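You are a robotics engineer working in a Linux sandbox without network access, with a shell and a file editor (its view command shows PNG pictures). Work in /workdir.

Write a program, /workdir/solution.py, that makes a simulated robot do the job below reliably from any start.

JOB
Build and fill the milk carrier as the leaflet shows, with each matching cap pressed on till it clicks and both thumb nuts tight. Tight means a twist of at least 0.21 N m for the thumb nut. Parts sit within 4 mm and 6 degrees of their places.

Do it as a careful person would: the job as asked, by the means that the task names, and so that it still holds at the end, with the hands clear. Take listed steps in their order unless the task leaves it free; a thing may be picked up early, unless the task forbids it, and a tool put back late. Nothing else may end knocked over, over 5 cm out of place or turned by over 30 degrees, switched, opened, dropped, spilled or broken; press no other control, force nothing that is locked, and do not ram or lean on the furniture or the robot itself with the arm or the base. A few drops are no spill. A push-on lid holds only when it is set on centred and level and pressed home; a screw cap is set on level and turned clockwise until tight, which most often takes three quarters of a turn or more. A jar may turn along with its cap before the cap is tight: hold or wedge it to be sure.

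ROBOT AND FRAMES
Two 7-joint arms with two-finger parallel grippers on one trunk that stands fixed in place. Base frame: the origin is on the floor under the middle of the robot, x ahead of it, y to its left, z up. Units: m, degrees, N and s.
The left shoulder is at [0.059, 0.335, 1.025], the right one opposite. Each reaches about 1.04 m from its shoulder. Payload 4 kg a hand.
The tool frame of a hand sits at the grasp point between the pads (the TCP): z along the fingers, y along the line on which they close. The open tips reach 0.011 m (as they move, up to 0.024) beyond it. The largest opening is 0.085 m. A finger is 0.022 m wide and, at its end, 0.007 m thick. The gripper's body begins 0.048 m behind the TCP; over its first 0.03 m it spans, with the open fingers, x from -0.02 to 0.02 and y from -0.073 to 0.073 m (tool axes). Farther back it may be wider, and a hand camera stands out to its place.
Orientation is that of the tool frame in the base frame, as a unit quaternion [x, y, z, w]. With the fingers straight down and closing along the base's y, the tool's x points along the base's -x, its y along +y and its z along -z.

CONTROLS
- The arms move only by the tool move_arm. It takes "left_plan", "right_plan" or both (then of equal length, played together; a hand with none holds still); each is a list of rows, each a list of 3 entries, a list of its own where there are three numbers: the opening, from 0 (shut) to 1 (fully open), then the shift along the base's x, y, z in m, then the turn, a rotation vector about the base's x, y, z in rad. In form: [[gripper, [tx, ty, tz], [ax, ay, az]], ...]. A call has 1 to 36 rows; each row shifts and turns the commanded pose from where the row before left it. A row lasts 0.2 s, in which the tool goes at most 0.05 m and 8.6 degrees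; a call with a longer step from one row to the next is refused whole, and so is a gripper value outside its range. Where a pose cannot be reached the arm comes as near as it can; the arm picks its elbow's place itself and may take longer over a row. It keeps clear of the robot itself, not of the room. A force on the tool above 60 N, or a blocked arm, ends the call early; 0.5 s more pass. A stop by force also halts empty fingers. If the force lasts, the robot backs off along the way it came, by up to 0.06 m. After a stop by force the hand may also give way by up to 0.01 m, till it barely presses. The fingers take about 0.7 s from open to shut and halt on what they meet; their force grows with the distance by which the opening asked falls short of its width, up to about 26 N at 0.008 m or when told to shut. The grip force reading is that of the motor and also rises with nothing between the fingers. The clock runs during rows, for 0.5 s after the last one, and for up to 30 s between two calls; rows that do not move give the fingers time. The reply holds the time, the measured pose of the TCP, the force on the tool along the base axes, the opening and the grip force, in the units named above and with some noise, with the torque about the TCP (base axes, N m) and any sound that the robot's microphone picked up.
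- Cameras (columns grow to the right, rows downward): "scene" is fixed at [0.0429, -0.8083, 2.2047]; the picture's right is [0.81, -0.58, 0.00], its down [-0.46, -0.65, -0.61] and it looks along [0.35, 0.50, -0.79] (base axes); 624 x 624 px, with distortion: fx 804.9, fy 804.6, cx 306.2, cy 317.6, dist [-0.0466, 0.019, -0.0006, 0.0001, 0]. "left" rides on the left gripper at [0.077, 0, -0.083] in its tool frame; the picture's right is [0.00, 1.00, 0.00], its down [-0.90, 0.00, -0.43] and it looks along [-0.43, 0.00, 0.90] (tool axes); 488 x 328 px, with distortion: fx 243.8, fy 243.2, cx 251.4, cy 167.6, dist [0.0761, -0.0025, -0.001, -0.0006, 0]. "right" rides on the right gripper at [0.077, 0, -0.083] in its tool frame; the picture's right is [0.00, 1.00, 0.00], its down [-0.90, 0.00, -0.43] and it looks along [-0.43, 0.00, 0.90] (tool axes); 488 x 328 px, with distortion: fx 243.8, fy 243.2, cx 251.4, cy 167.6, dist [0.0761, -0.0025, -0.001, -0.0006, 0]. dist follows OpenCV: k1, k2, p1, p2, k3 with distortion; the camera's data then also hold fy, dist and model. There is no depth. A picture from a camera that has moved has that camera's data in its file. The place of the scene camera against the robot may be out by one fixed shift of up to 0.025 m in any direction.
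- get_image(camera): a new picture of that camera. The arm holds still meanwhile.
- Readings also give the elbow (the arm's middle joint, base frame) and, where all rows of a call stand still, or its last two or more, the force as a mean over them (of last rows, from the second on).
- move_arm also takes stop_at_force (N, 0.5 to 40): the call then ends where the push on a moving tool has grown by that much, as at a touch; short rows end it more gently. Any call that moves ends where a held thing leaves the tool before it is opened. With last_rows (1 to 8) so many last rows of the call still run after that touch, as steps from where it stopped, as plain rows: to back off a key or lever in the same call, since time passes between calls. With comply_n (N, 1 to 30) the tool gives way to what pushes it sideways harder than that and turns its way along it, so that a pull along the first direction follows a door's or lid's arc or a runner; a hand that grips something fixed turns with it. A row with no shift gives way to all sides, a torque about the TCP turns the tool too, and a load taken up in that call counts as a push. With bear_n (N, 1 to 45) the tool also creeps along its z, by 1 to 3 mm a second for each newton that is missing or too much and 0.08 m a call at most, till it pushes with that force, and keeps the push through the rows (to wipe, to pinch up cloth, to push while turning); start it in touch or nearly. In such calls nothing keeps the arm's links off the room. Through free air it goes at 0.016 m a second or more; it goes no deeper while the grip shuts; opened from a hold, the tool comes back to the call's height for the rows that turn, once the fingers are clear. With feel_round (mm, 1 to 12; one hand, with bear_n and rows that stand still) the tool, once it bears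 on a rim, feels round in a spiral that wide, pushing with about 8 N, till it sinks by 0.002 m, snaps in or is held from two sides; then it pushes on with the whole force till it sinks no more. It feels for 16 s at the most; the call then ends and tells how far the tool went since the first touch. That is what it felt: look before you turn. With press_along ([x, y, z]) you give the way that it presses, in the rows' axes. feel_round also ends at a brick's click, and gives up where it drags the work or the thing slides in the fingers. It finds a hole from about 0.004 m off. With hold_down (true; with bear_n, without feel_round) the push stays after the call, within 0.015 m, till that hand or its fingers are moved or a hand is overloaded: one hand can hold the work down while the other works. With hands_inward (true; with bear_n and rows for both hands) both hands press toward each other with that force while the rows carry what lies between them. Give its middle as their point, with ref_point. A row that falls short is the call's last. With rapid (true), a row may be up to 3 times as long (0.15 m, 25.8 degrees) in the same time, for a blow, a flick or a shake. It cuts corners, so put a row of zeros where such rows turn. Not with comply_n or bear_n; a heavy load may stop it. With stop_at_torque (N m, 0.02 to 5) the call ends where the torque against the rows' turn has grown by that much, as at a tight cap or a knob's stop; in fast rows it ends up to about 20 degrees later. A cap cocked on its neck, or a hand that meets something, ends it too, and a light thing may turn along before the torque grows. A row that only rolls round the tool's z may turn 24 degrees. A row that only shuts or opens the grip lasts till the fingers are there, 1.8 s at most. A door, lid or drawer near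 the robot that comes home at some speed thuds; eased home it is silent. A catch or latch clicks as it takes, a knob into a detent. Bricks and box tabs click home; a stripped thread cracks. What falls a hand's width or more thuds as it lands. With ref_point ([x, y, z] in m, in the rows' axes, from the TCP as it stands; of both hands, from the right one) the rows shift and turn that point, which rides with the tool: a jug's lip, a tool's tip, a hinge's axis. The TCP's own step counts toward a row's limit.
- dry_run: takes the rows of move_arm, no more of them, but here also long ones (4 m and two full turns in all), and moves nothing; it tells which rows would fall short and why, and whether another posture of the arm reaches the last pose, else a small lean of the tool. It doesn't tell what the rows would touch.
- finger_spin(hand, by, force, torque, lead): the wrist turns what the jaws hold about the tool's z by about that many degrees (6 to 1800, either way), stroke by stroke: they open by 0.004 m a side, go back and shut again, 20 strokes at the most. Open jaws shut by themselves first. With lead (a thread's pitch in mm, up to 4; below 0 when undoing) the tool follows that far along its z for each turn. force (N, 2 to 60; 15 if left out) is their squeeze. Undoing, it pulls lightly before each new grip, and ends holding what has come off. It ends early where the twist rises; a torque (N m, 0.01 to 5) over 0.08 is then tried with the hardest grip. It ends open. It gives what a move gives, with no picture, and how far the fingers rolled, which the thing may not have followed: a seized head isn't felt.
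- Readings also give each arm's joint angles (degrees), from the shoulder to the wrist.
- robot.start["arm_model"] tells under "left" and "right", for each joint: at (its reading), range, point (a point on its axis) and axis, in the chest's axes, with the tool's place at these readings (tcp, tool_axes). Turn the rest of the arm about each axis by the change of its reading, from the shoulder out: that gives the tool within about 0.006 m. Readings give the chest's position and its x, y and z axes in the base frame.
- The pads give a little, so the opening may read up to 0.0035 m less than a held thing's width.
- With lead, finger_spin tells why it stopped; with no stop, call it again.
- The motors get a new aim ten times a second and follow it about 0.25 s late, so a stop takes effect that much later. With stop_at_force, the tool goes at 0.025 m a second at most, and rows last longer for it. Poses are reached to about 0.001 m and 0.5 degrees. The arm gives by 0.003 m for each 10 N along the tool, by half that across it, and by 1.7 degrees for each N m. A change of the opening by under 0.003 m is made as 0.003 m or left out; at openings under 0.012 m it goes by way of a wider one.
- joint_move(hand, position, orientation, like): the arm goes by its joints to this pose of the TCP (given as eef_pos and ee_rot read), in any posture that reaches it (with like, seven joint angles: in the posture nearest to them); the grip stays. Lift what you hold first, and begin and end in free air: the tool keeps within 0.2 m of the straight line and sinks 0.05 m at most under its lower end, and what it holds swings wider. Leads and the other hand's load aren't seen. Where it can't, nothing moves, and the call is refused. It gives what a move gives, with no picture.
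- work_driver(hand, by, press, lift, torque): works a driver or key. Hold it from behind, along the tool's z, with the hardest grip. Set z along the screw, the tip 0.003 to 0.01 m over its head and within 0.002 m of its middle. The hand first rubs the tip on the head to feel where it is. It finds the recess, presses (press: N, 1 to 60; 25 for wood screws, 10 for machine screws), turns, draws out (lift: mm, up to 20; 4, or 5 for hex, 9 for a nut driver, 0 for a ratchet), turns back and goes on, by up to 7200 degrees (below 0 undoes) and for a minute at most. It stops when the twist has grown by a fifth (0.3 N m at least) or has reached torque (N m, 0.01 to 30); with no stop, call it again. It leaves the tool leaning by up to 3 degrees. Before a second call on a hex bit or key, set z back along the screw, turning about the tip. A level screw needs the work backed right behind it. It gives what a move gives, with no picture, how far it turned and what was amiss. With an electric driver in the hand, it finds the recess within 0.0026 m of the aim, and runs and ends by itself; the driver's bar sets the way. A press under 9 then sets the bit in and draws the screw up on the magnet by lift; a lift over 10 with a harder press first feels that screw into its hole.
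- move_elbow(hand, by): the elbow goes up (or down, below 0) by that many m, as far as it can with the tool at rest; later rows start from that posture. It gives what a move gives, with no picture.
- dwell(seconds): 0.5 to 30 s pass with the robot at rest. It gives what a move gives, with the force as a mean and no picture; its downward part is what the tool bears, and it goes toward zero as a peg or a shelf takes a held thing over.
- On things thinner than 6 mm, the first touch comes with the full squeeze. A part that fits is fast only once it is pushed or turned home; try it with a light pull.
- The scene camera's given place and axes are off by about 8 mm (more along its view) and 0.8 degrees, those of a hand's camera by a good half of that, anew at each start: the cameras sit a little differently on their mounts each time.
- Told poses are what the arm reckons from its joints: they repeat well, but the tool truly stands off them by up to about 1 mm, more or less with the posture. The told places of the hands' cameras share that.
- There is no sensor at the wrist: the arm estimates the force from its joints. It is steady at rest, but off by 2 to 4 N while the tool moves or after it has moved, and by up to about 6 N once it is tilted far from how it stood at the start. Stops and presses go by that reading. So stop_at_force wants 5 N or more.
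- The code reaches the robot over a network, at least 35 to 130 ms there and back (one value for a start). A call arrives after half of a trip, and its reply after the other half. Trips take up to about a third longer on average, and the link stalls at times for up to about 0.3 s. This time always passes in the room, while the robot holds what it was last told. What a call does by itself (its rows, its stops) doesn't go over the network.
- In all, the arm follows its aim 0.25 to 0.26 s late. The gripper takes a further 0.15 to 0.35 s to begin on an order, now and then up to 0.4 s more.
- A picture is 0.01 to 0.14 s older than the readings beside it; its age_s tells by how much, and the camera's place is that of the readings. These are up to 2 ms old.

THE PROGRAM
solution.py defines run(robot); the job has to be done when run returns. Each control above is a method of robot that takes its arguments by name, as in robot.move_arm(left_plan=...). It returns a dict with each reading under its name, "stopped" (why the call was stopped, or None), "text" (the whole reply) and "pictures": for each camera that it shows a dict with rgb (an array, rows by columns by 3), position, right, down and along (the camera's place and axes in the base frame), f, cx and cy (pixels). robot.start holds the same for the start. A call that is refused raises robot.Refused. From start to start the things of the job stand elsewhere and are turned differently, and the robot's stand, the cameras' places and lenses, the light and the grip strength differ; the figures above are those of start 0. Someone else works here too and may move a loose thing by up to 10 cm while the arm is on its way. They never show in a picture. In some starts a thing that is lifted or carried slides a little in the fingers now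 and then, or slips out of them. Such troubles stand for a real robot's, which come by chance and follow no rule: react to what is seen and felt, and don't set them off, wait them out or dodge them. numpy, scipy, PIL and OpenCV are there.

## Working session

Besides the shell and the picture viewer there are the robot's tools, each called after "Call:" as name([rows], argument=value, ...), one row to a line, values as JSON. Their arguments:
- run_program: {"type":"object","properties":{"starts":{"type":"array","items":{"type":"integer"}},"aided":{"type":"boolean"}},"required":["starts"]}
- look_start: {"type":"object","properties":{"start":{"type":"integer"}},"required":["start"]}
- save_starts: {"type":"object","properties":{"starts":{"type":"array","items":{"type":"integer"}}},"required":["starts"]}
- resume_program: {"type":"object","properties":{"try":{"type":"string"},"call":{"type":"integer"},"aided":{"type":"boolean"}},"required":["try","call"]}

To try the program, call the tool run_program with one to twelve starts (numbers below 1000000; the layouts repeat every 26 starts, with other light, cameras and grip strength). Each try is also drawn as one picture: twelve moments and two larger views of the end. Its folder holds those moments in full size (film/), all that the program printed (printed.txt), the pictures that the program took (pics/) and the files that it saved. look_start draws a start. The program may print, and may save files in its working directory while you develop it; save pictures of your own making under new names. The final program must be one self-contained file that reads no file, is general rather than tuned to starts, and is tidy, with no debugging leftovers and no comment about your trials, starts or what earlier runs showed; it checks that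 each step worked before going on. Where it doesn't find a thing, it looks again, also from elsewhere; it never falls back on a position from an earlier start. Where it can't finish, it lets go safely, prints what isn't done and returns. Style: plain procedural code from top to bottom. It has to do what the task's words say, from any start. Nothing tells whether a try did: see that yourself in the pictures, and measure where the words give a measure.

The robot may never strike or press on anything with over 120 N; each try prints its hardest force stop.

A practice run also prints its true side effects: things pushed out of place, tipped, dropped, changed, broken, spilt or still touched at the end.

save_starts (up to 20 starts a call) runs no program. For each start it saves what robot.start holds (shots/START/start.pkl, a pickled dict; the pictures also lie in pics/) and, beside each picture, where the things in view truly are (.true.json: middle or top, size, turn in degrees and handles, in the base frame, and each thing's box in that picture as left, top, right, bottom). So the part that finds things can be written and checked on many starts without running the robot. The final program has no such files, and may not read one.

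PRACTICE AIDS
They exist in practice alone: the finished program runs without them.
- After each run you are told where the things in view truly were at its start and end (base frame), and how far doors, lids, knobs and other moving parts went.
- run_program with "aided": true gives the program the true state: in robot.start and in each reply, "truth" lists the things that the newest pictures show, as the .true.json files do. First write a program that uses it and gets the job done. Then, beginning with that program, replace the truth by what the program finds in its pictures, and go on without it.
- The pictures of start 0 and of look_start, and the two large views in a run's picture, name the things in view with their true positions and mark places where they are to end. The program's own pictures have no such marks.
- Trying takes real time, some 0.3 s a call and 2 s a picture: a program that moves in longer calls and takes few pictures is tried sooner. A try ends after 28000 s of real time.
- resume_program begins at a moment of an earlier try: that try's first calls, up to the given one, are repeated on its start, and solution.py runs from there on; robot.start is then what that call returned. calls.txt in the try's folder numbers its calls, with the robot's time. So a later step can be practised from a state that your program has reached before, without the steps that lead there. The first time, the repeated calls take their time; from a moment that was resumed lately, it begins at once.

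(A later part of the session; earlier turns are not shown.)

```bash
cd /workdir && ls . src dev runs && wc -l src/*.py && cat src/a_base.py src/b_models.py
```

```text
.:
dev
pics
runs
shots
solution.py
src
start0

dev:
__pycache__
b1.py
b2.py
b3.py
b4.py
c1.py
c2.py
cal0.pkl
data.py
e1.py
e10.py
e11.py
e12.py
e13.py
e14.py
e15.py
e16.py
e2.py
e3.py
e4.py
e5.py
e6.py
e7.py
e8.py
e9.py
f2.py
f3.py
feas.py
fit.py
head.py
hooks.py
lg.sh
lib.py
m1.png
m2.png
mont.py
off.py
ov.py
p1.py
p2.py
raw.py
show.py
slid.py
survey_data.py
t1.py
t2.py
t3.py
vis.py

runs:
003_start0
004_start0
005_start0
006_start0
007_start0
008_start0
009_start0
010_start1
010_start15
010_start2
010_start3
010_start8
011_start0
011_start15
011_start3
011_start8
012_start1
012_start10
012_start11
012_start12
012_start13
012_start14
012_start2
012_start4
012_start5
012_start6
012_start7
012_start9
013_start16
013_start17
013_start18
013_start19
013_start20
013_start21
013_start22
013_start23
013_start24
013_start25
013_start34
014_start0
014_start15
014_start8
014_start9
015_start0
015_start8
016_start0
016_start8
017_start8
018_start0
018_start8
019_start8
020_start0
020_start15
020_start8

src:
a_base.py
b_models.py
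c_vision.py
d_plan.py
e_look.py
f_handle.py
g_build.py
  282 src/a_base.py
  199 src/b_models.py
  298 src/c_vision.py
  194 src/d_plan.py
  208 src/e_look.py
  297 src/f_handle.py
  164 src/g_build.py
 1642 total
"""Build the milk carrier, fill it, cap the bottles and screw the handle on.

Things are modelled as boxes and edges. Colours find them, their edges give their exact
places, and every move is checked against the boxes before it is made.
Lengths are in metres and angles in radians. A "frame" is a 4 x 4 pose. A "pose" of a hand is
(x, y, z, twist, lean about x, lean about y), where twist is the heading of its camera side.
"""
import itertools

import cv2
import numpy as np
from scipy.optimize import least_squares
from scipy.spatial.transform import Rotation

DEG = np.pi / 180
TABLE = 0.74
SIDES = ("left", "right")
DOWN = np.diag([1.0, -1.0, -1.0])
UP = np.array([0, 0, 1.0, 0, 0, 0])
NOTHING = np.zeros((0, 4, 4))
WIDEST = 0.085
WRIST, UPPER_ARM, FOREARM = 0.3097, 0.4208, 0.3143
CAMERA_AT = np.array([0.077, 0.0, -0.083])
CAMERA_AXES = np.array([[0, 1, 0], [-0.9027, 0, -0.4303], [-0.4303, 0, 0.9027]]).T

STATE = {}   # the robot and its last reply
HANDS = {}   # for each hand: shoulder, aim, opening, camera mount and what it holds
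THINGS = {}  # for each thing found: its kind and its frame


class Trouble(Exception):
    """A step could not be done."""


class Dropped(Trouble):
    """The named thing has left the fingers."""


# ---------------------------------------------------------------- geometry

def frame(x=0.0, y=0.0, z=0.0, yaw=0.0, tilt=(0.0, 0.0)):
    result = np.eye(4)
    result[:3, :3] = cv2.Rodrigues(np.array([0.0, 0.0, yaw]))[0] @ cv2.Rodrigues(np.array([*tilt, 0.0], float))[0]
    result[:3, 3] = x, y, z
    return result


def placed(where, points):
    return np.asarray(points) @ where[:3, :3].T + where[:3, 3]


def yaw_of(where):
    return np.arctan2(where[1, 0], where[0, 0])


def wrapped(angle, period=2 * np.pi):
    return (angle + period / 2) % period - period / 2


def unit(vectors):
    return vectors / (np.linalg.norm(vectors, axis=-1, keepdims=True) + 1e-12)


def box(x0, x1, y0, y1, z0, z1):
    """A box as a matrix whose columns are its three half axes and its middle."""
    result = np.diag([abs(x1 - x0) / 2, abs(y1 - y0) / 2, abs(z1 - z0) / 2, 1.0])
    result[:3, 3] = (x0 + x1) / 2, (y0 + y1) / 2, (z0 + z1) / 2
    return result


def beam(start, end, across):
    """A box from start to end with the half axis `across` and a third one of across[3]."""
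    result = np.eye(4)
    along = (np.array(end) - start) / 2
    result[:3] = np.column_stack([along, across[:3], unit(np.cross(along, across[:3])) * across[3], along + start])
    return result


def cylinder(radius, z0, z1):
    return [frame(yaw=k * 45 * DEG) @ box(-0.96 * radius, 0.96 * radius, -0.4 * radius, 0.4 * radius, z0, z1)
            for k in range(4)]


def gaps(moving, fixed, far=0.03):
    """For each set of boxes in `moving`, its least distance from the `fixed` boxes, up to `far`."""
    result = np.full(len(moving), far)
    if not len(fixed):
        return result
    apart = np.abs(moving[:, :, None, :3, 3] - fixed[:, :3, 3])
    apart -= np.abs(moving[:, :, None, :3, :3]).sum(-1) + np.abs(fixed[:, :3, :3]).sum(-1)
    k, i, j = np.nonzero(apart.max(-1) < far)
    a, b = moving[k, i, :3], fixed[j, :3]
    rows_a, rows_b = a[:, :, :3].transpose(0, 2, 1), b[:, :, :3].transpose(0, 2, 1)
    crossed = np.cross(unit(rows_a)[:, :, None], unit(rows_b)[:, None]).reshape(-1, 9, 3)
    axes = unit(np.concatenate([rows_a, rows_b, crossed + 1e-9], 1))
    gap = np.abs(axes @ (a - b)[:, :, 3:])[..., 0] - np.abs(axes @ a[:, :, :3]).sum(2) - np.abs(axes @ b[:, :, :3]).sum(2)
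    np.minimum.at(result, k, gap.max(1))
    return result


def hidden(eye, points, boxes, slack=0.0015):
    """Which points a box hides from the eye."""
    if not len(boxes):
        return np.zeros(len(points), bool)
    inverse = np.linalg.inv(boxes)
    start = inverse[:, :3, :3] @ eye + inverse[:, :3, 3]
    step = np.einsum("bij,pj->pbi", inverse[:, :3, :3], points - eye) + 1e-12
    near, far = (-np.sign(step) - start) / step, (np.sign(step) - start) / step
    through = np.minimum(far.min(2), 1) - np.maximum(near.max(2), 0)
    return through.max(1) * np.linalg.norm(points - eye, axis=1) > slack


# ---------------------------------------------------------------- the hands

def tip_of(opening):
    """How far the finger tips reach beyond the TCP."""
    return np.sqrt(0.0602 ** 2 - (opening / 2 - 0.0047) ** 2) - 0.0358


def hand_boxes(opening):
    tip, half, swing = tip_of(opening), opening / 2, 0.8 * (1 - opening / WIDEST) - 0.119
    boxes = [box(-0.02, 0.02, -0.045, 0.045, -0.08, -0.048), box(-0.0375, 0.0375, -0.044, 0.044, -0.14, -0.075),
             box(-0.056, -0.03, -0.025, 0.025, -0.118, -0.08), box(0.03, 0.1, -0.016, 0.016, -0.118, -0.08),
             box(-0.047, 0.083, -0.047, 0.047, -0.175, -0.133), box(-0.046, 0.046, -0.046, 0.046, -0.36, -0.175)]
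    for s in (-1, 1):
        knuckle = np.array([0, s * (0.0306 + 0.0317 * np.cos(swing)), -0.083 + 0.0317 * np.sin(swing)])
        boxes += [box(-0.011, 0.011, s * half, s * (half + 0.008), tip - 0.038, tip),
                  box(-0.009, 0.009, s * half, s * (half + 0.0145), tip - 0.038, tip - 0.008),
                  box(-0.0195, 0.0195, s * (half + 0.001), s * (half + 0.031), tip - 0.06, tip - 0.038),
                  beam([0, s * (half + 0.025), tip - 0.048], knuckle, [0.0195, 0, 0, 0.0075]),
                  box(-0.0195, 0.0195, s * 0.03, knuckle[1] + s * 0.0075, -0.095, knuckle[2] + 0.007)]
    return np.array(boxes)


def frames_of(poses):
    poses = np.atleast_2d(poses)
    result = np.tile(np.eye(4), (len(poses), 1, 1))
    turn = Rotation.from_rotvec(poses[:, 3:4] * [0, 0, 1]) * Rotation.from_rotvec(poses[:, [4, 5, 5]] * [1, 1, 0])
    result[:, :3, :3] = turn.as_matrix() @ DOWN
    result[:, :3, 3] = poses[:, :3]
    return result


def frame_of(pose):
    return frames_of(pose)[0]


def azimuth(side, point):
    away = np.asarray(point)[..., :2] - HANDS[side]["shoulder"][:2]
    return np.arctan2(away[..., 1], away[..., 0])


def poses_of(side, frames, twist_near=None):
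    """The poses for tool frames, with the twist that keeps the last joint nearest to its middle."""
    frames = np.reshape(frames, (-1, 4, 4))
    turn = Rotation.from_matrix(frames[:, :3, :3] @ DOWN)
    near = azimuth(side, frames[:, :3, 3] - WRIST * frames[:, :3, 2]) if twist_near is None else twist_near
    twist = near + wrapped(2 * np.arctan2(*turn.as_quat().T[2:]) - near)
    lean = (Rotation.from_rotvec(-twist[:, None] * [0, 0, 1]) * turn).as_rotvec()
    return np.column_stack([frames[:, :3, 3], twist, lean[:, :2]])


def pose_of(side, where, twist_near=None):
    return poses_of(side, where, twist_near)[0]


def limits(side, poses):
    """With the elbow on top, the margins of the wrist's distance from the shoulder, of its bend and of its roll."""
    poses = np.atleast_2d(poses)
    frames = frames_of(poses)
    across, along = frames[:, :3, 0], frames[:, :3, 2]
    wrist = frames[:, :3, 3] - WRIST * along
    line = wrist - HANDS[side]["shoulder"]
    distance = np.linalg.norm(line, axis=1)
    line = unit(line)
    cosine = np.clip((distance ** 2 + FOREARM ** 2 - UPPER_ARM ** 2) / (2 * distance * FOREARM), -1, 1)[:, None]
    forearm = cosine * line - np.sqrt(1 - cosine ** 2) * unit([0, 0, 1] - line * line[:, 2:])
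    bend = np.arccos(np.clip((forearm * along).sum(1), -1, 1))
    rough = poses[:, 3] - azimuth(side, wrist)
    roll = rough + wrapped(np.arctan2((np.cross(across, forearm) * along).sum(1), (across * forearm).sum(1)) - rough)
    return np.array([0.727 - distance, distance - 0.35, 0.2 * (113 * DEG - bend), 0.2 * (bend - 18 * DEG), 0.2 * (167 * DEG - np.abs(roll))])


def reach(side, poses):
    """How far inside the arm's easy reach the poses lie; below zero they lie outside it."""
    return limits(side, poses).min(0)


def between(poses, step=0.045, turn=8 * DEG):
    """The poses after the first one, with as many put between them as the steps need."""
    result = []
    for a, b in zip(poses[:-1], poses[1:]):
        count = int(max(1, np.ceil(np.linalg.norm((b - a)[:3]) / step - 1e-6), np.ceil(np.linalg.norm((b - a)[3:]) / turn - 1e-6)))
        while count > 1 and turned(np.linspace(a, b, count + 1)).max() > turn:
            count += 1
        result.extend(np.linspace(a, b, count + 1)[1:])
    return np.array(result)


def turns(poses):
    axes = frames_of(poses)[:, :3, :3]
    return Rotation.from_matrix(axes[1:] @ axes[:-1].transpose(0, 2, 1)).as_rotvec()


def turned(poses):
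    return np.linalg.norm(turns(poses), axis=1)


def tool(side):
    """The tool frame as the arm last read it."""
    reply = STATE["reply"]
    result = np.eye(4)
    result[:3, :3] = Rotation.from_quat(reply[side + "_ee_rot"]).as_matrix()
    result[:3, 3] = reply[side + "_eef_pos"]
    return result


def reading(side, name):
    return np.array(STATE["reply"][side + "_" + name], float)


def read_pose(side):
    roll = HANDS[side]["roll sign"] * reading(side, "joint angles")[6] * DEG
    where = tool(side)
    return pose_of(side, where, azimuth(side, where[:3, 3] - WRIST * where[:3, 2]) + roll)


def begin(robot):
    STATE.clear()
    THINGS.clear()
    STATE.update(robot=robot, reply=robot.start)
    chest = np.array(robot.start["chest axes"], float)
    for side in SIDES:
        model = robot.start["arm_model"][side]
        HANDS[side] = {"shoulder": robot.start["chest position"] + np.array(model["point"][1]) @ chest,
                       "roll sign": -np.sign(np.dot(model["axis"][6], model["tool_axes"][2])),
                       "opening": WIDEST, "mount": np.zeros(6), "holds": None, "grip": np.eye(4)}
        HANDS[side]["aim"] = read_pose(side)
        HANDS[side]["home"] = HANDS[side]["aim"].copy()


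def rows_for(side, path):
    """The arm takes rows to four decimals, so they are rounded in such a way that the errors don't add up."""
    grip = float(np.clip(HANDS[side]["opening"] / WIDEST, 0, 1))
    sums = np.hstack([path[:, :3], np.cumsum(np.vstack([np.zeros(3), turns(path)]), axis=0)])
    return [[grip, row[:3], row[3:]] for row in np.diff(sums.round(4), axis=0).round(4).tolist()]


def take_reply(reply):
    STATE["reply"] = reply
    for side, hand in HANDS.items():
        if hand["holds"]:
            THINGS[hand["holds"]]["at"] = tool(side) @ hand["grip"]
    return reply


def play(paths, **options):
    """Lead each hand along its path of poses. Returns why the arms were stopped, or None."""
    plans = {side: rows_for(side, path) for side, path in paths.items()}
    for first in range(0, max(map(len, plans.values())), 36):
        stopped = take_reply(STATE["robot"].move_arm(**{side + "_plan": rows[first:first + 36] for side, rows in plans.items()}, **options))["stopped"]
        if stopped:
            break
    for side, path in paths.items():
        error = pose_of(side, tool(side), path[-1, 3]) - path[-1]
        if not stopped and "bear_n" not in options and (np.abs(error).max() > 0.04 or np.linalg.norm(error[:3]) > 0.007):
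            stopped = "fell short"
        if stopped and "row's line" in stopped:
            line = np.vstack([path[0], between(path, 0.0002, 0.2 * DEG)])
            HANDS[side]["aim"] = line[np.argmin(np.linalg.norm((line - path[-1] - error) * [1, 1, 1, 0.03, 0.03, 0.03], axis=1))]
        else:
            HANDS[side]["aim"] = read_pose(side) if stopped or "bear_n" in options else path[-1]
    return stopped


def move(side, *poses, step=0.045, turn=8 * DEG, rest=0, opening=None, **options):
    """Go through the poses in straight lines and rest for some rows. Returns why the arm was stopped, or None."""
    hand = HANDS[side]
    if opening is not None:
        hand["opening"] = opening
    path = np.array([hand["aim"], *between([hand["aim"], *poses], step, turn)])
    return play({side: np.concatenate([path, np.tile(path[-1], (rest if poses else max(rest, 1), 1))])}, **options)

# ---------------------------------------------------------------- the things

# Each colour is a range of log(red / green), log(green / blue) and log brightness, against the table's grey.
COLOURS = {"grey": (-0.07, 0.07, -0.09, 0.09, -1.0, 0.55), "white": (-0.13, 0.12, -0.2, 0.15, 0.08, 9),
           "wood": (0.1, 0.36, 0.2, 0.5, -0.9, 9), "brown": (0.18, 0.45, 0.05, 0.3, -1.2, 0.3),
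           "red": (0.42, 9, -0.15, 0.42, -1.6, 9), "green": (-9, -0.2, 0.12, 9, -1.2, 9),
           "olive": (-0.3, -0.03, 0.1, 0.5, -1.3, 0.5), "blue": (-9, -0.22, -9, -0.1, -1.2, 9),
           "yellow": (-0.1, 0.42, 0.55, 9, -0.6, 9), "cream": (-0.15, 0.3, 0.25, 9, 0.35, 9),
           "dark": (-9, 9, -9, 9, -9, -0.35)}


def colours(*names):
    return sum(2 ** list(COLOURS).index(name) for name in names)


def circle(radius, x=0.0, y=0.0, count=24):
    angles = np.arange(count) * 2 * np.pi / count
    return np.column_stack([x + radius * np.cos(angles), y + radius * np.sin(angles)])


def oblong(half_x, half_y, x=0.0, y=0.0, corner=0.0):
    cut = [(half_x, half_y - corner), (half_x - corner, half_y)] if corner else [(half_x, half_y)]
    half = np.array(cut + [(-a, b) for a, b in cut[::-1]])
    return np.vstack([half, -half]) + [x, y]


def prism(outline, low, high, upright=False, ends=(0, 1), sides=True, spacing=0.004, shortest=0.0):
    """Points on the edges of a prism over a counter-clockwise outline; an upright one lies in the x-z plane.

    Each row holds the point, the edge's direction, the normals of its two faces and their widths.
    """
    outline = np.column_stack([outline, np.zeros(len(outline))])
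    steps = np.roll(outline, -1, 0) - outline
    lengths, up = np.linalg.norm(steps, axis=1), np.array([0, 0, 1.0])
    normals = np.cross(unit(steps), up)
    lines = []
    for i, start in enumerate(outline):
        if lengths[i] > shortest:
            lines += [(start + up * (low, high)[end], steps[i], up * (2 * end - 1), normals[i],
                       np.ptp(outline @ normals[i]), high - low) for end in ends]
        if sides:
            lines.append((start + up * low, up * (high - low), normals[i - 1], normals[i], lengths[i - 1], lengths[i]))
    rows = []
    for start, step, first, second, *widths in lines:
        count = max(1, int(np.linalg.norm(step) / spacing))
        rows += [[*(start + step * (k + 0.5) / count), *unit(step), *first, *second, *widths] for k in range(count)]
    rows = np.array(rows)
    if upright:
        rows[:, :12] = (rows[:, :12].reshape(-1, 4, 3)[:, :, [0, 2, 1]] * [1, -1, 1]).reshape(-1, 12)
    return rows


def ring(radius, height, count=12):
    return prism(circle(radius, count=count), height - 0.005, height, ends=(1,), sides=False)


def probes(*groups):
    """Points with the colours expected there, from (colours, points in plan, height).

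    Colours below zero are ones that must not be there. Each group counts alike. The first point is the key one.
    On round things, x points to the camera.
    """
    return np.array([[x, y, z, tint, 1 / len(plan) / len(groups)] for tint, plan, z in groups for x, y in plan])


def kind(boxes, edges, samples=None, height=TABLE, symmetry=0):
    """`symmetry` is the turn after which the thing looks the same, 0 for round things."""
    edges = np.vstack(edges)
    return {"boxes": np.array(boxes), "edges": edges, "probes": samples, "height": height, "symmetry": symmetry,
            "radius": np.linalg.norm(edges[:, :2], axis=1).max()}


def cross_edges(places, y0, y1, z, count):
    """Short edges across a board at these places on each side of its middle, closely sampled so that they weigh against its long ones."""
    return np.array([[s * x, y, z, 0, 1, 0, 0, 0, 1, 0, 0, -1, 1, 1]
                     for x in places for s in (-1, 1) for y in np.linspace(y0 + 0.0015, y1 - 0.0015, count)])


def board(length, thickness, height, slots=()):
    return kind([box(-length / 2, length / 2, -thickness / 2, thickness / 2, 0, height)],
                [prism(oblong(length / 2, thickness / 2), 0, height),
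                 cross_edges([length / 2, *slots], -thickness / 2, thickness / 2, height, 9)], symmetry=np.pi)


def end_board():
    boxes = [box(-0.083, 0.083, -0.005, 0.005, 0, 0.079), box(-0.0242, 0.0242, -0.005, 0.005, 0.079, 0.16)]
    half = [(0.083, 0), (0.083, 0.079), (0.0242, 0.166)]
    edges = [prism(half + [(-x, z) for x, z in half[::-1]], -0.005, 0.005, True)]
    edges[0] = edges[0][(edges[0][:, 2] < 0.162) | (np.abs(edges[0][:, 0]) > 0.011)]
    for s in (-1, 1):
        boxes += [beam([s * 0.0623, 0, 0.065], [s * 0.0038, 0, 0.152], [0, 0.005, 0, 0.025]),
                  box(s * 0.01, s * 0.0242, -0.005, 0.005, 0.16, 0.166), box(s * 0.0285, s * 0.0515, -0.005, 0.005, -0.012, 0),
                  box(s * 0.0075, s * 0.063, 0.005, 0.011, 0, 0.071), box(s * 0.075, s * 0.083, 0.005, 0.011, 0, 0.071)]
        edges.append(prism(oblong(0.0277, 0.003, s * 0.0353, 0.008), 0, 0.071, ends=(1,), sides=False, shortest=0.01))
    edges += [cross_edges([0.0101, 0.0242], -0.005, 0.005, 0.1657, 7), cross_edges([0.01], -0.005, 0.005, 0.1601, 7),
              cross_edges([0.0831], -0.005, 0.005, 0.079, 7), cross_edges([0.0831], -0.005, 0.011, 0.0005, 9),
              cross_edges([0.0078, 0.0632, 0.075, 0.0828], 0.006, 0.011, 0.071, 4)]
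    return kind(boxes, edges, symmetry=2 * np.pi)


def disc(radius, height, tint, hole=0.0):
    edges = [prism(circle(radius), 0, height)] + ([prism(circle(hole, count=8)[::-1], 0, height, ends=(1,), sides=False)] if hole else [])
    return kind(cylinder(radius, 0, height), edges,
                probes((tint, circle(0.65 * radius, count=8), height), (GREY, circle(radius + 0.016, count=12), 0.007)))


def pad_strips():
    """The light strips on the sides of the shut pads, with x toward the wrist and z toward the camera."""
    edges = np.vstack([prism(oblong(0.017, 0.0025, -0.0037, s * 0.00323), 0, 0.011, ends=(1,), sides=False, spacing=0.0015) for s in (-1, 1)])
    edges[:, 9:] = 0, 0, -1, 1, 1
    return kind([box(-0.024, 0.01, -0.005, 0.005, 0, 0.001)], [edges], symmetry=np.pi)


GREY, WHITE, WOOD, BLUE, PAINT = colours("grey"), colours("white"), colours("wood"), colours("blue"), colours("red", "green")
MORTISES = [(x, y) for x in (-0.04, 0.04) for y in (-0.091, 0.091)]
ROD, ROD_TOP = 0.108, 0.193
SHEET, PADS = frame(tilt=(0, 30 * DEG)), frame(tilt=(0, 90 * DEG))
KINDS = {
    "floor": kind([box(-0.088, 0.088, -0.124, 0.124, -0.016, 0)]
                  + [box(-0.003, 0.003, y - 0.003, y + 0.003, 0, ROD_TOP) for y in (-ROD, ROD)],
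                  [prism(oblong(0.088, 0.124, corner=0.01), -0.016, 0, ends=(1,), sides=False, shortest=0.02, spacing=0.005)]
                  + [prism(oblong(0.0125, 0.0056, *at)[::-1], -0.016, 0, ends=(1,), sides=False) for at in MORTISES],
                  probes((WOOD, np.vstack([[0, 0], oblong(0.078, 0.114, corner=0.05), oblong(0.078, 0.114)]), 0),
                         (-WOOD, oblong(0.1, 0.136, corner=0.05), -0.008), (colours("dark"), MORTISES, 0)),
                  TABLE + 0.016, np.pi),
    "rack": kind([box(-0.1, 0.1, -0.089, 0.182, 0, 0.02)],
                 [prism(oblong(0.1, 0.1355, y=0.0465), 0, 0.02, ends=(1,), sides=False, spacing=0.006)],
                 probes((colours("wood", "brown"), [(0, 0)] + [(x, y) for x in (-0.02, 0.02) for y in (0.11, 0.158)], 0.06),
                        (colours("olive"), [(x, y) for x in (0, -0.07, 0.07) for y in (0.036, 0.07)], 0.07),
                        (WOOD, [(x, y) for x in (-0.092, 0.092) for y in (-0.08, -0.04, 0.02, 0.06)], 0.02),
                        (GREY, [(x, y) for x in (-0.118, 0.118) for y in (-0.07, 0, 0.06)] + [(-0.06, -0.1), (0.06, -0.1)], 0.01)),
                 symmetry=2 * np.pi),
    "table": kind([box(-0.4, 0.8, 0, 0.2, 0, 1.0), box(0, 0.8, -1.2, 0, -0.05, 0)],
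                  [prism([(0, 0), (0, -0.8), (0.001, -0.001), (0.5, 0)], -0.001, 0, ends=(1,), sides=False, spacing=0.012)],
                  probes((GREY, [(0.025, -0.025), (0.15, -0.025), (0.3, -0.025), (0.45, -0.025)], 0),
                         (GREY, [(0.015, -0.1 * k) for k in range(1, 9)], 0),
                         (-GREY, [(0.1 * k, 0.012) for k in range(5)], 0),
                         (-GREY, [(-0.015, -0.1 * k) for k in range(1, 9)], 0)), symmetry=2 * np.pi),
    "leaflet": kind([SHEET @ box(0, 0.004, -0.21, 0.21, 0, 0.3)],
                    [prism([(0, 0.21), (0, -0.21), (0.001, -0.21), (0.001, 0.21)], 0, 0.001, ends=(1,), sides=False, shortest=0.1, spacing=0.008)],
                    probes((WHITE, [(0.007, 0.05 * k) for k in (0, -4, -3, -2, -1, 1, 2, 3, 4)], 0.012),
                           (GREY, [(-0.012, 0.05 * k) for k in range(-4, 5)], 0),
                           (WHITE, [(0.03, -0.203), (0.03, 0.203)], 0.052), (GREY, [(0.02, -0.225), (0.02, 0.225)], 0.035)),
                    symmetry=2 * np.pi),
    "pads": pad_strips(),
    "end board": end_board(),
    "long divider": board(0.171, 0.012, 0.06, (0.013, 0.023)),
    "side board": board(0.171, 0.008, 0.07),
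    "short divider": board(0.128, 0.006, 0.06),
    "block": kind([box(-0.026, 0.026, -0.0115, 0.0115, 0, 0.098), box(-0.006, 0.006, -0.006, 0.006, 0.098, 0.104)],
                  [prism(circle(0.004, count=16) + np.repeat(oblong(0.0228, 0.0087), 4, 0), 0.001, 0.099, ends=()),
                   prism(oblong(0.0267, 0.0126, corner=0.003), 0.001, 0.099, sides=False, spacing=0.002, shortest=0.01), ring(0.0085, 0.104, 20)],
                  probes((BLUE, np.vstack([[0, 0], oblong(0.02, 0.007)]), 0.04), (BLUE, oblong(0.02, 0.007), 0.099), (WHITE, [(0, 0)], 0.104),
                         (-BLUE, oblong(0.036, 0.022, corner=0.015), 0.11)), symmetry=np.pi),
    "bottle": kind(cylinder(0.027, 0, 0.1) + cylinder(0.022, 0.1, 0.116) + cylinder(0.0165, 0.116, 0.14),
                   [ring(0.0166, 0.1396, 36), prism(circle(0.0271), 0.043, 0.084, spacing=0.006), prism(circle(0.0268), 0.001, 0.04, ends=(0,), sides=False)],
                   probes((PAINT, [(0.026, 0), (0.023, -0.013), (0.023, 0.013)], 0.052), (PAINT, [(0.026, 0), (0.017, -0.019), (0.017, 0.019)], 0.075),
                          (-PAINT, [(0.027, 0)], 0.015), (-PAINT, [(0.025, 0), (0, -0.034), (0, 0.034)], 0.1),
                          (WHITE | GREY, circle(0.012, count=6), 0.14), (WHITE, circle(0.012, count=6), 0.14))),
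    "cap": disc(0.02, 0.016, PAINT),
    "nut": disc(0.014, 0.016, colours("yellow", "cream"), 0.0035),
    "bar": kind([box(-0.12, 0.12, -0.0085, 0.0085, 0, 0.016)],
                [prism(oblong(0.12, 0.0085), 0, 0.016)]
                + [prism(circle(0.004, x, count=8)[::-1], 0, 0.016, ends=(1,), sides=False) for x in (-ROD, ROD)],
                probes((colours("brown"), [(0.023 * k, 0) for k in (0, -5, -4, -3, -2, -1, 1, 2, 3, 4, 5)], 0.014),
                       (GREY, [(x, y) for x in (-0.09, 0, 0.09) for y in (-0.022, 0.022)], 0.008),
                       (GREY, [(-0.132, 0), (0.132, 0)], 0.008)), symmetry=np.pi),
}
# The boards in the rack: name, kind and the place of each one's foot.
RACK = [("short divider 1", "short divider", -0.068, 0.005), ("short divider 2", "short divider", -0.036, 0.005),
        ("long divider", "long divider", 0.0, 0.005), ("side board 1", "side board", 0.036, 0.005),
        ("side board 2", "side board", 0.07, 0.005), ("end board 1", "end board", 0.11, 0.018), ("end board 2", "end board", 0.158, 0.018)]
PLAIN = ("long divider", "side board", "short divider", "bar")
LOOSE = {"block": 2, "bottle": 4, "bar": 1, "cap": 4, "nut": 2}


def add_thing(name, of_kind, where, on=None):
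    THINGS[name] = {"kind": of_kind, "at": where, "on": on}


def members(name):
    """A thing and the parts that it carries, as the rack and the floor do."""
    return [name] + [part for part, thing in THINGS.items() if thing["on"] == name]


def set_frame(name, where):
    shift = where @ np.linalg.inv(THINGS[name]["at"])
    for part in members(name):
        THINGS[part]["at"] = shift @ THINGS[part]["at"]


def model_of(name):
    return KINDS[THINGS[name]["kind"]]


def boxes_of(names):
    return np.concatenate([NOTHING] + [THINGS[name]["at"] @ model_of(name)["boxes"] for name in names])
```

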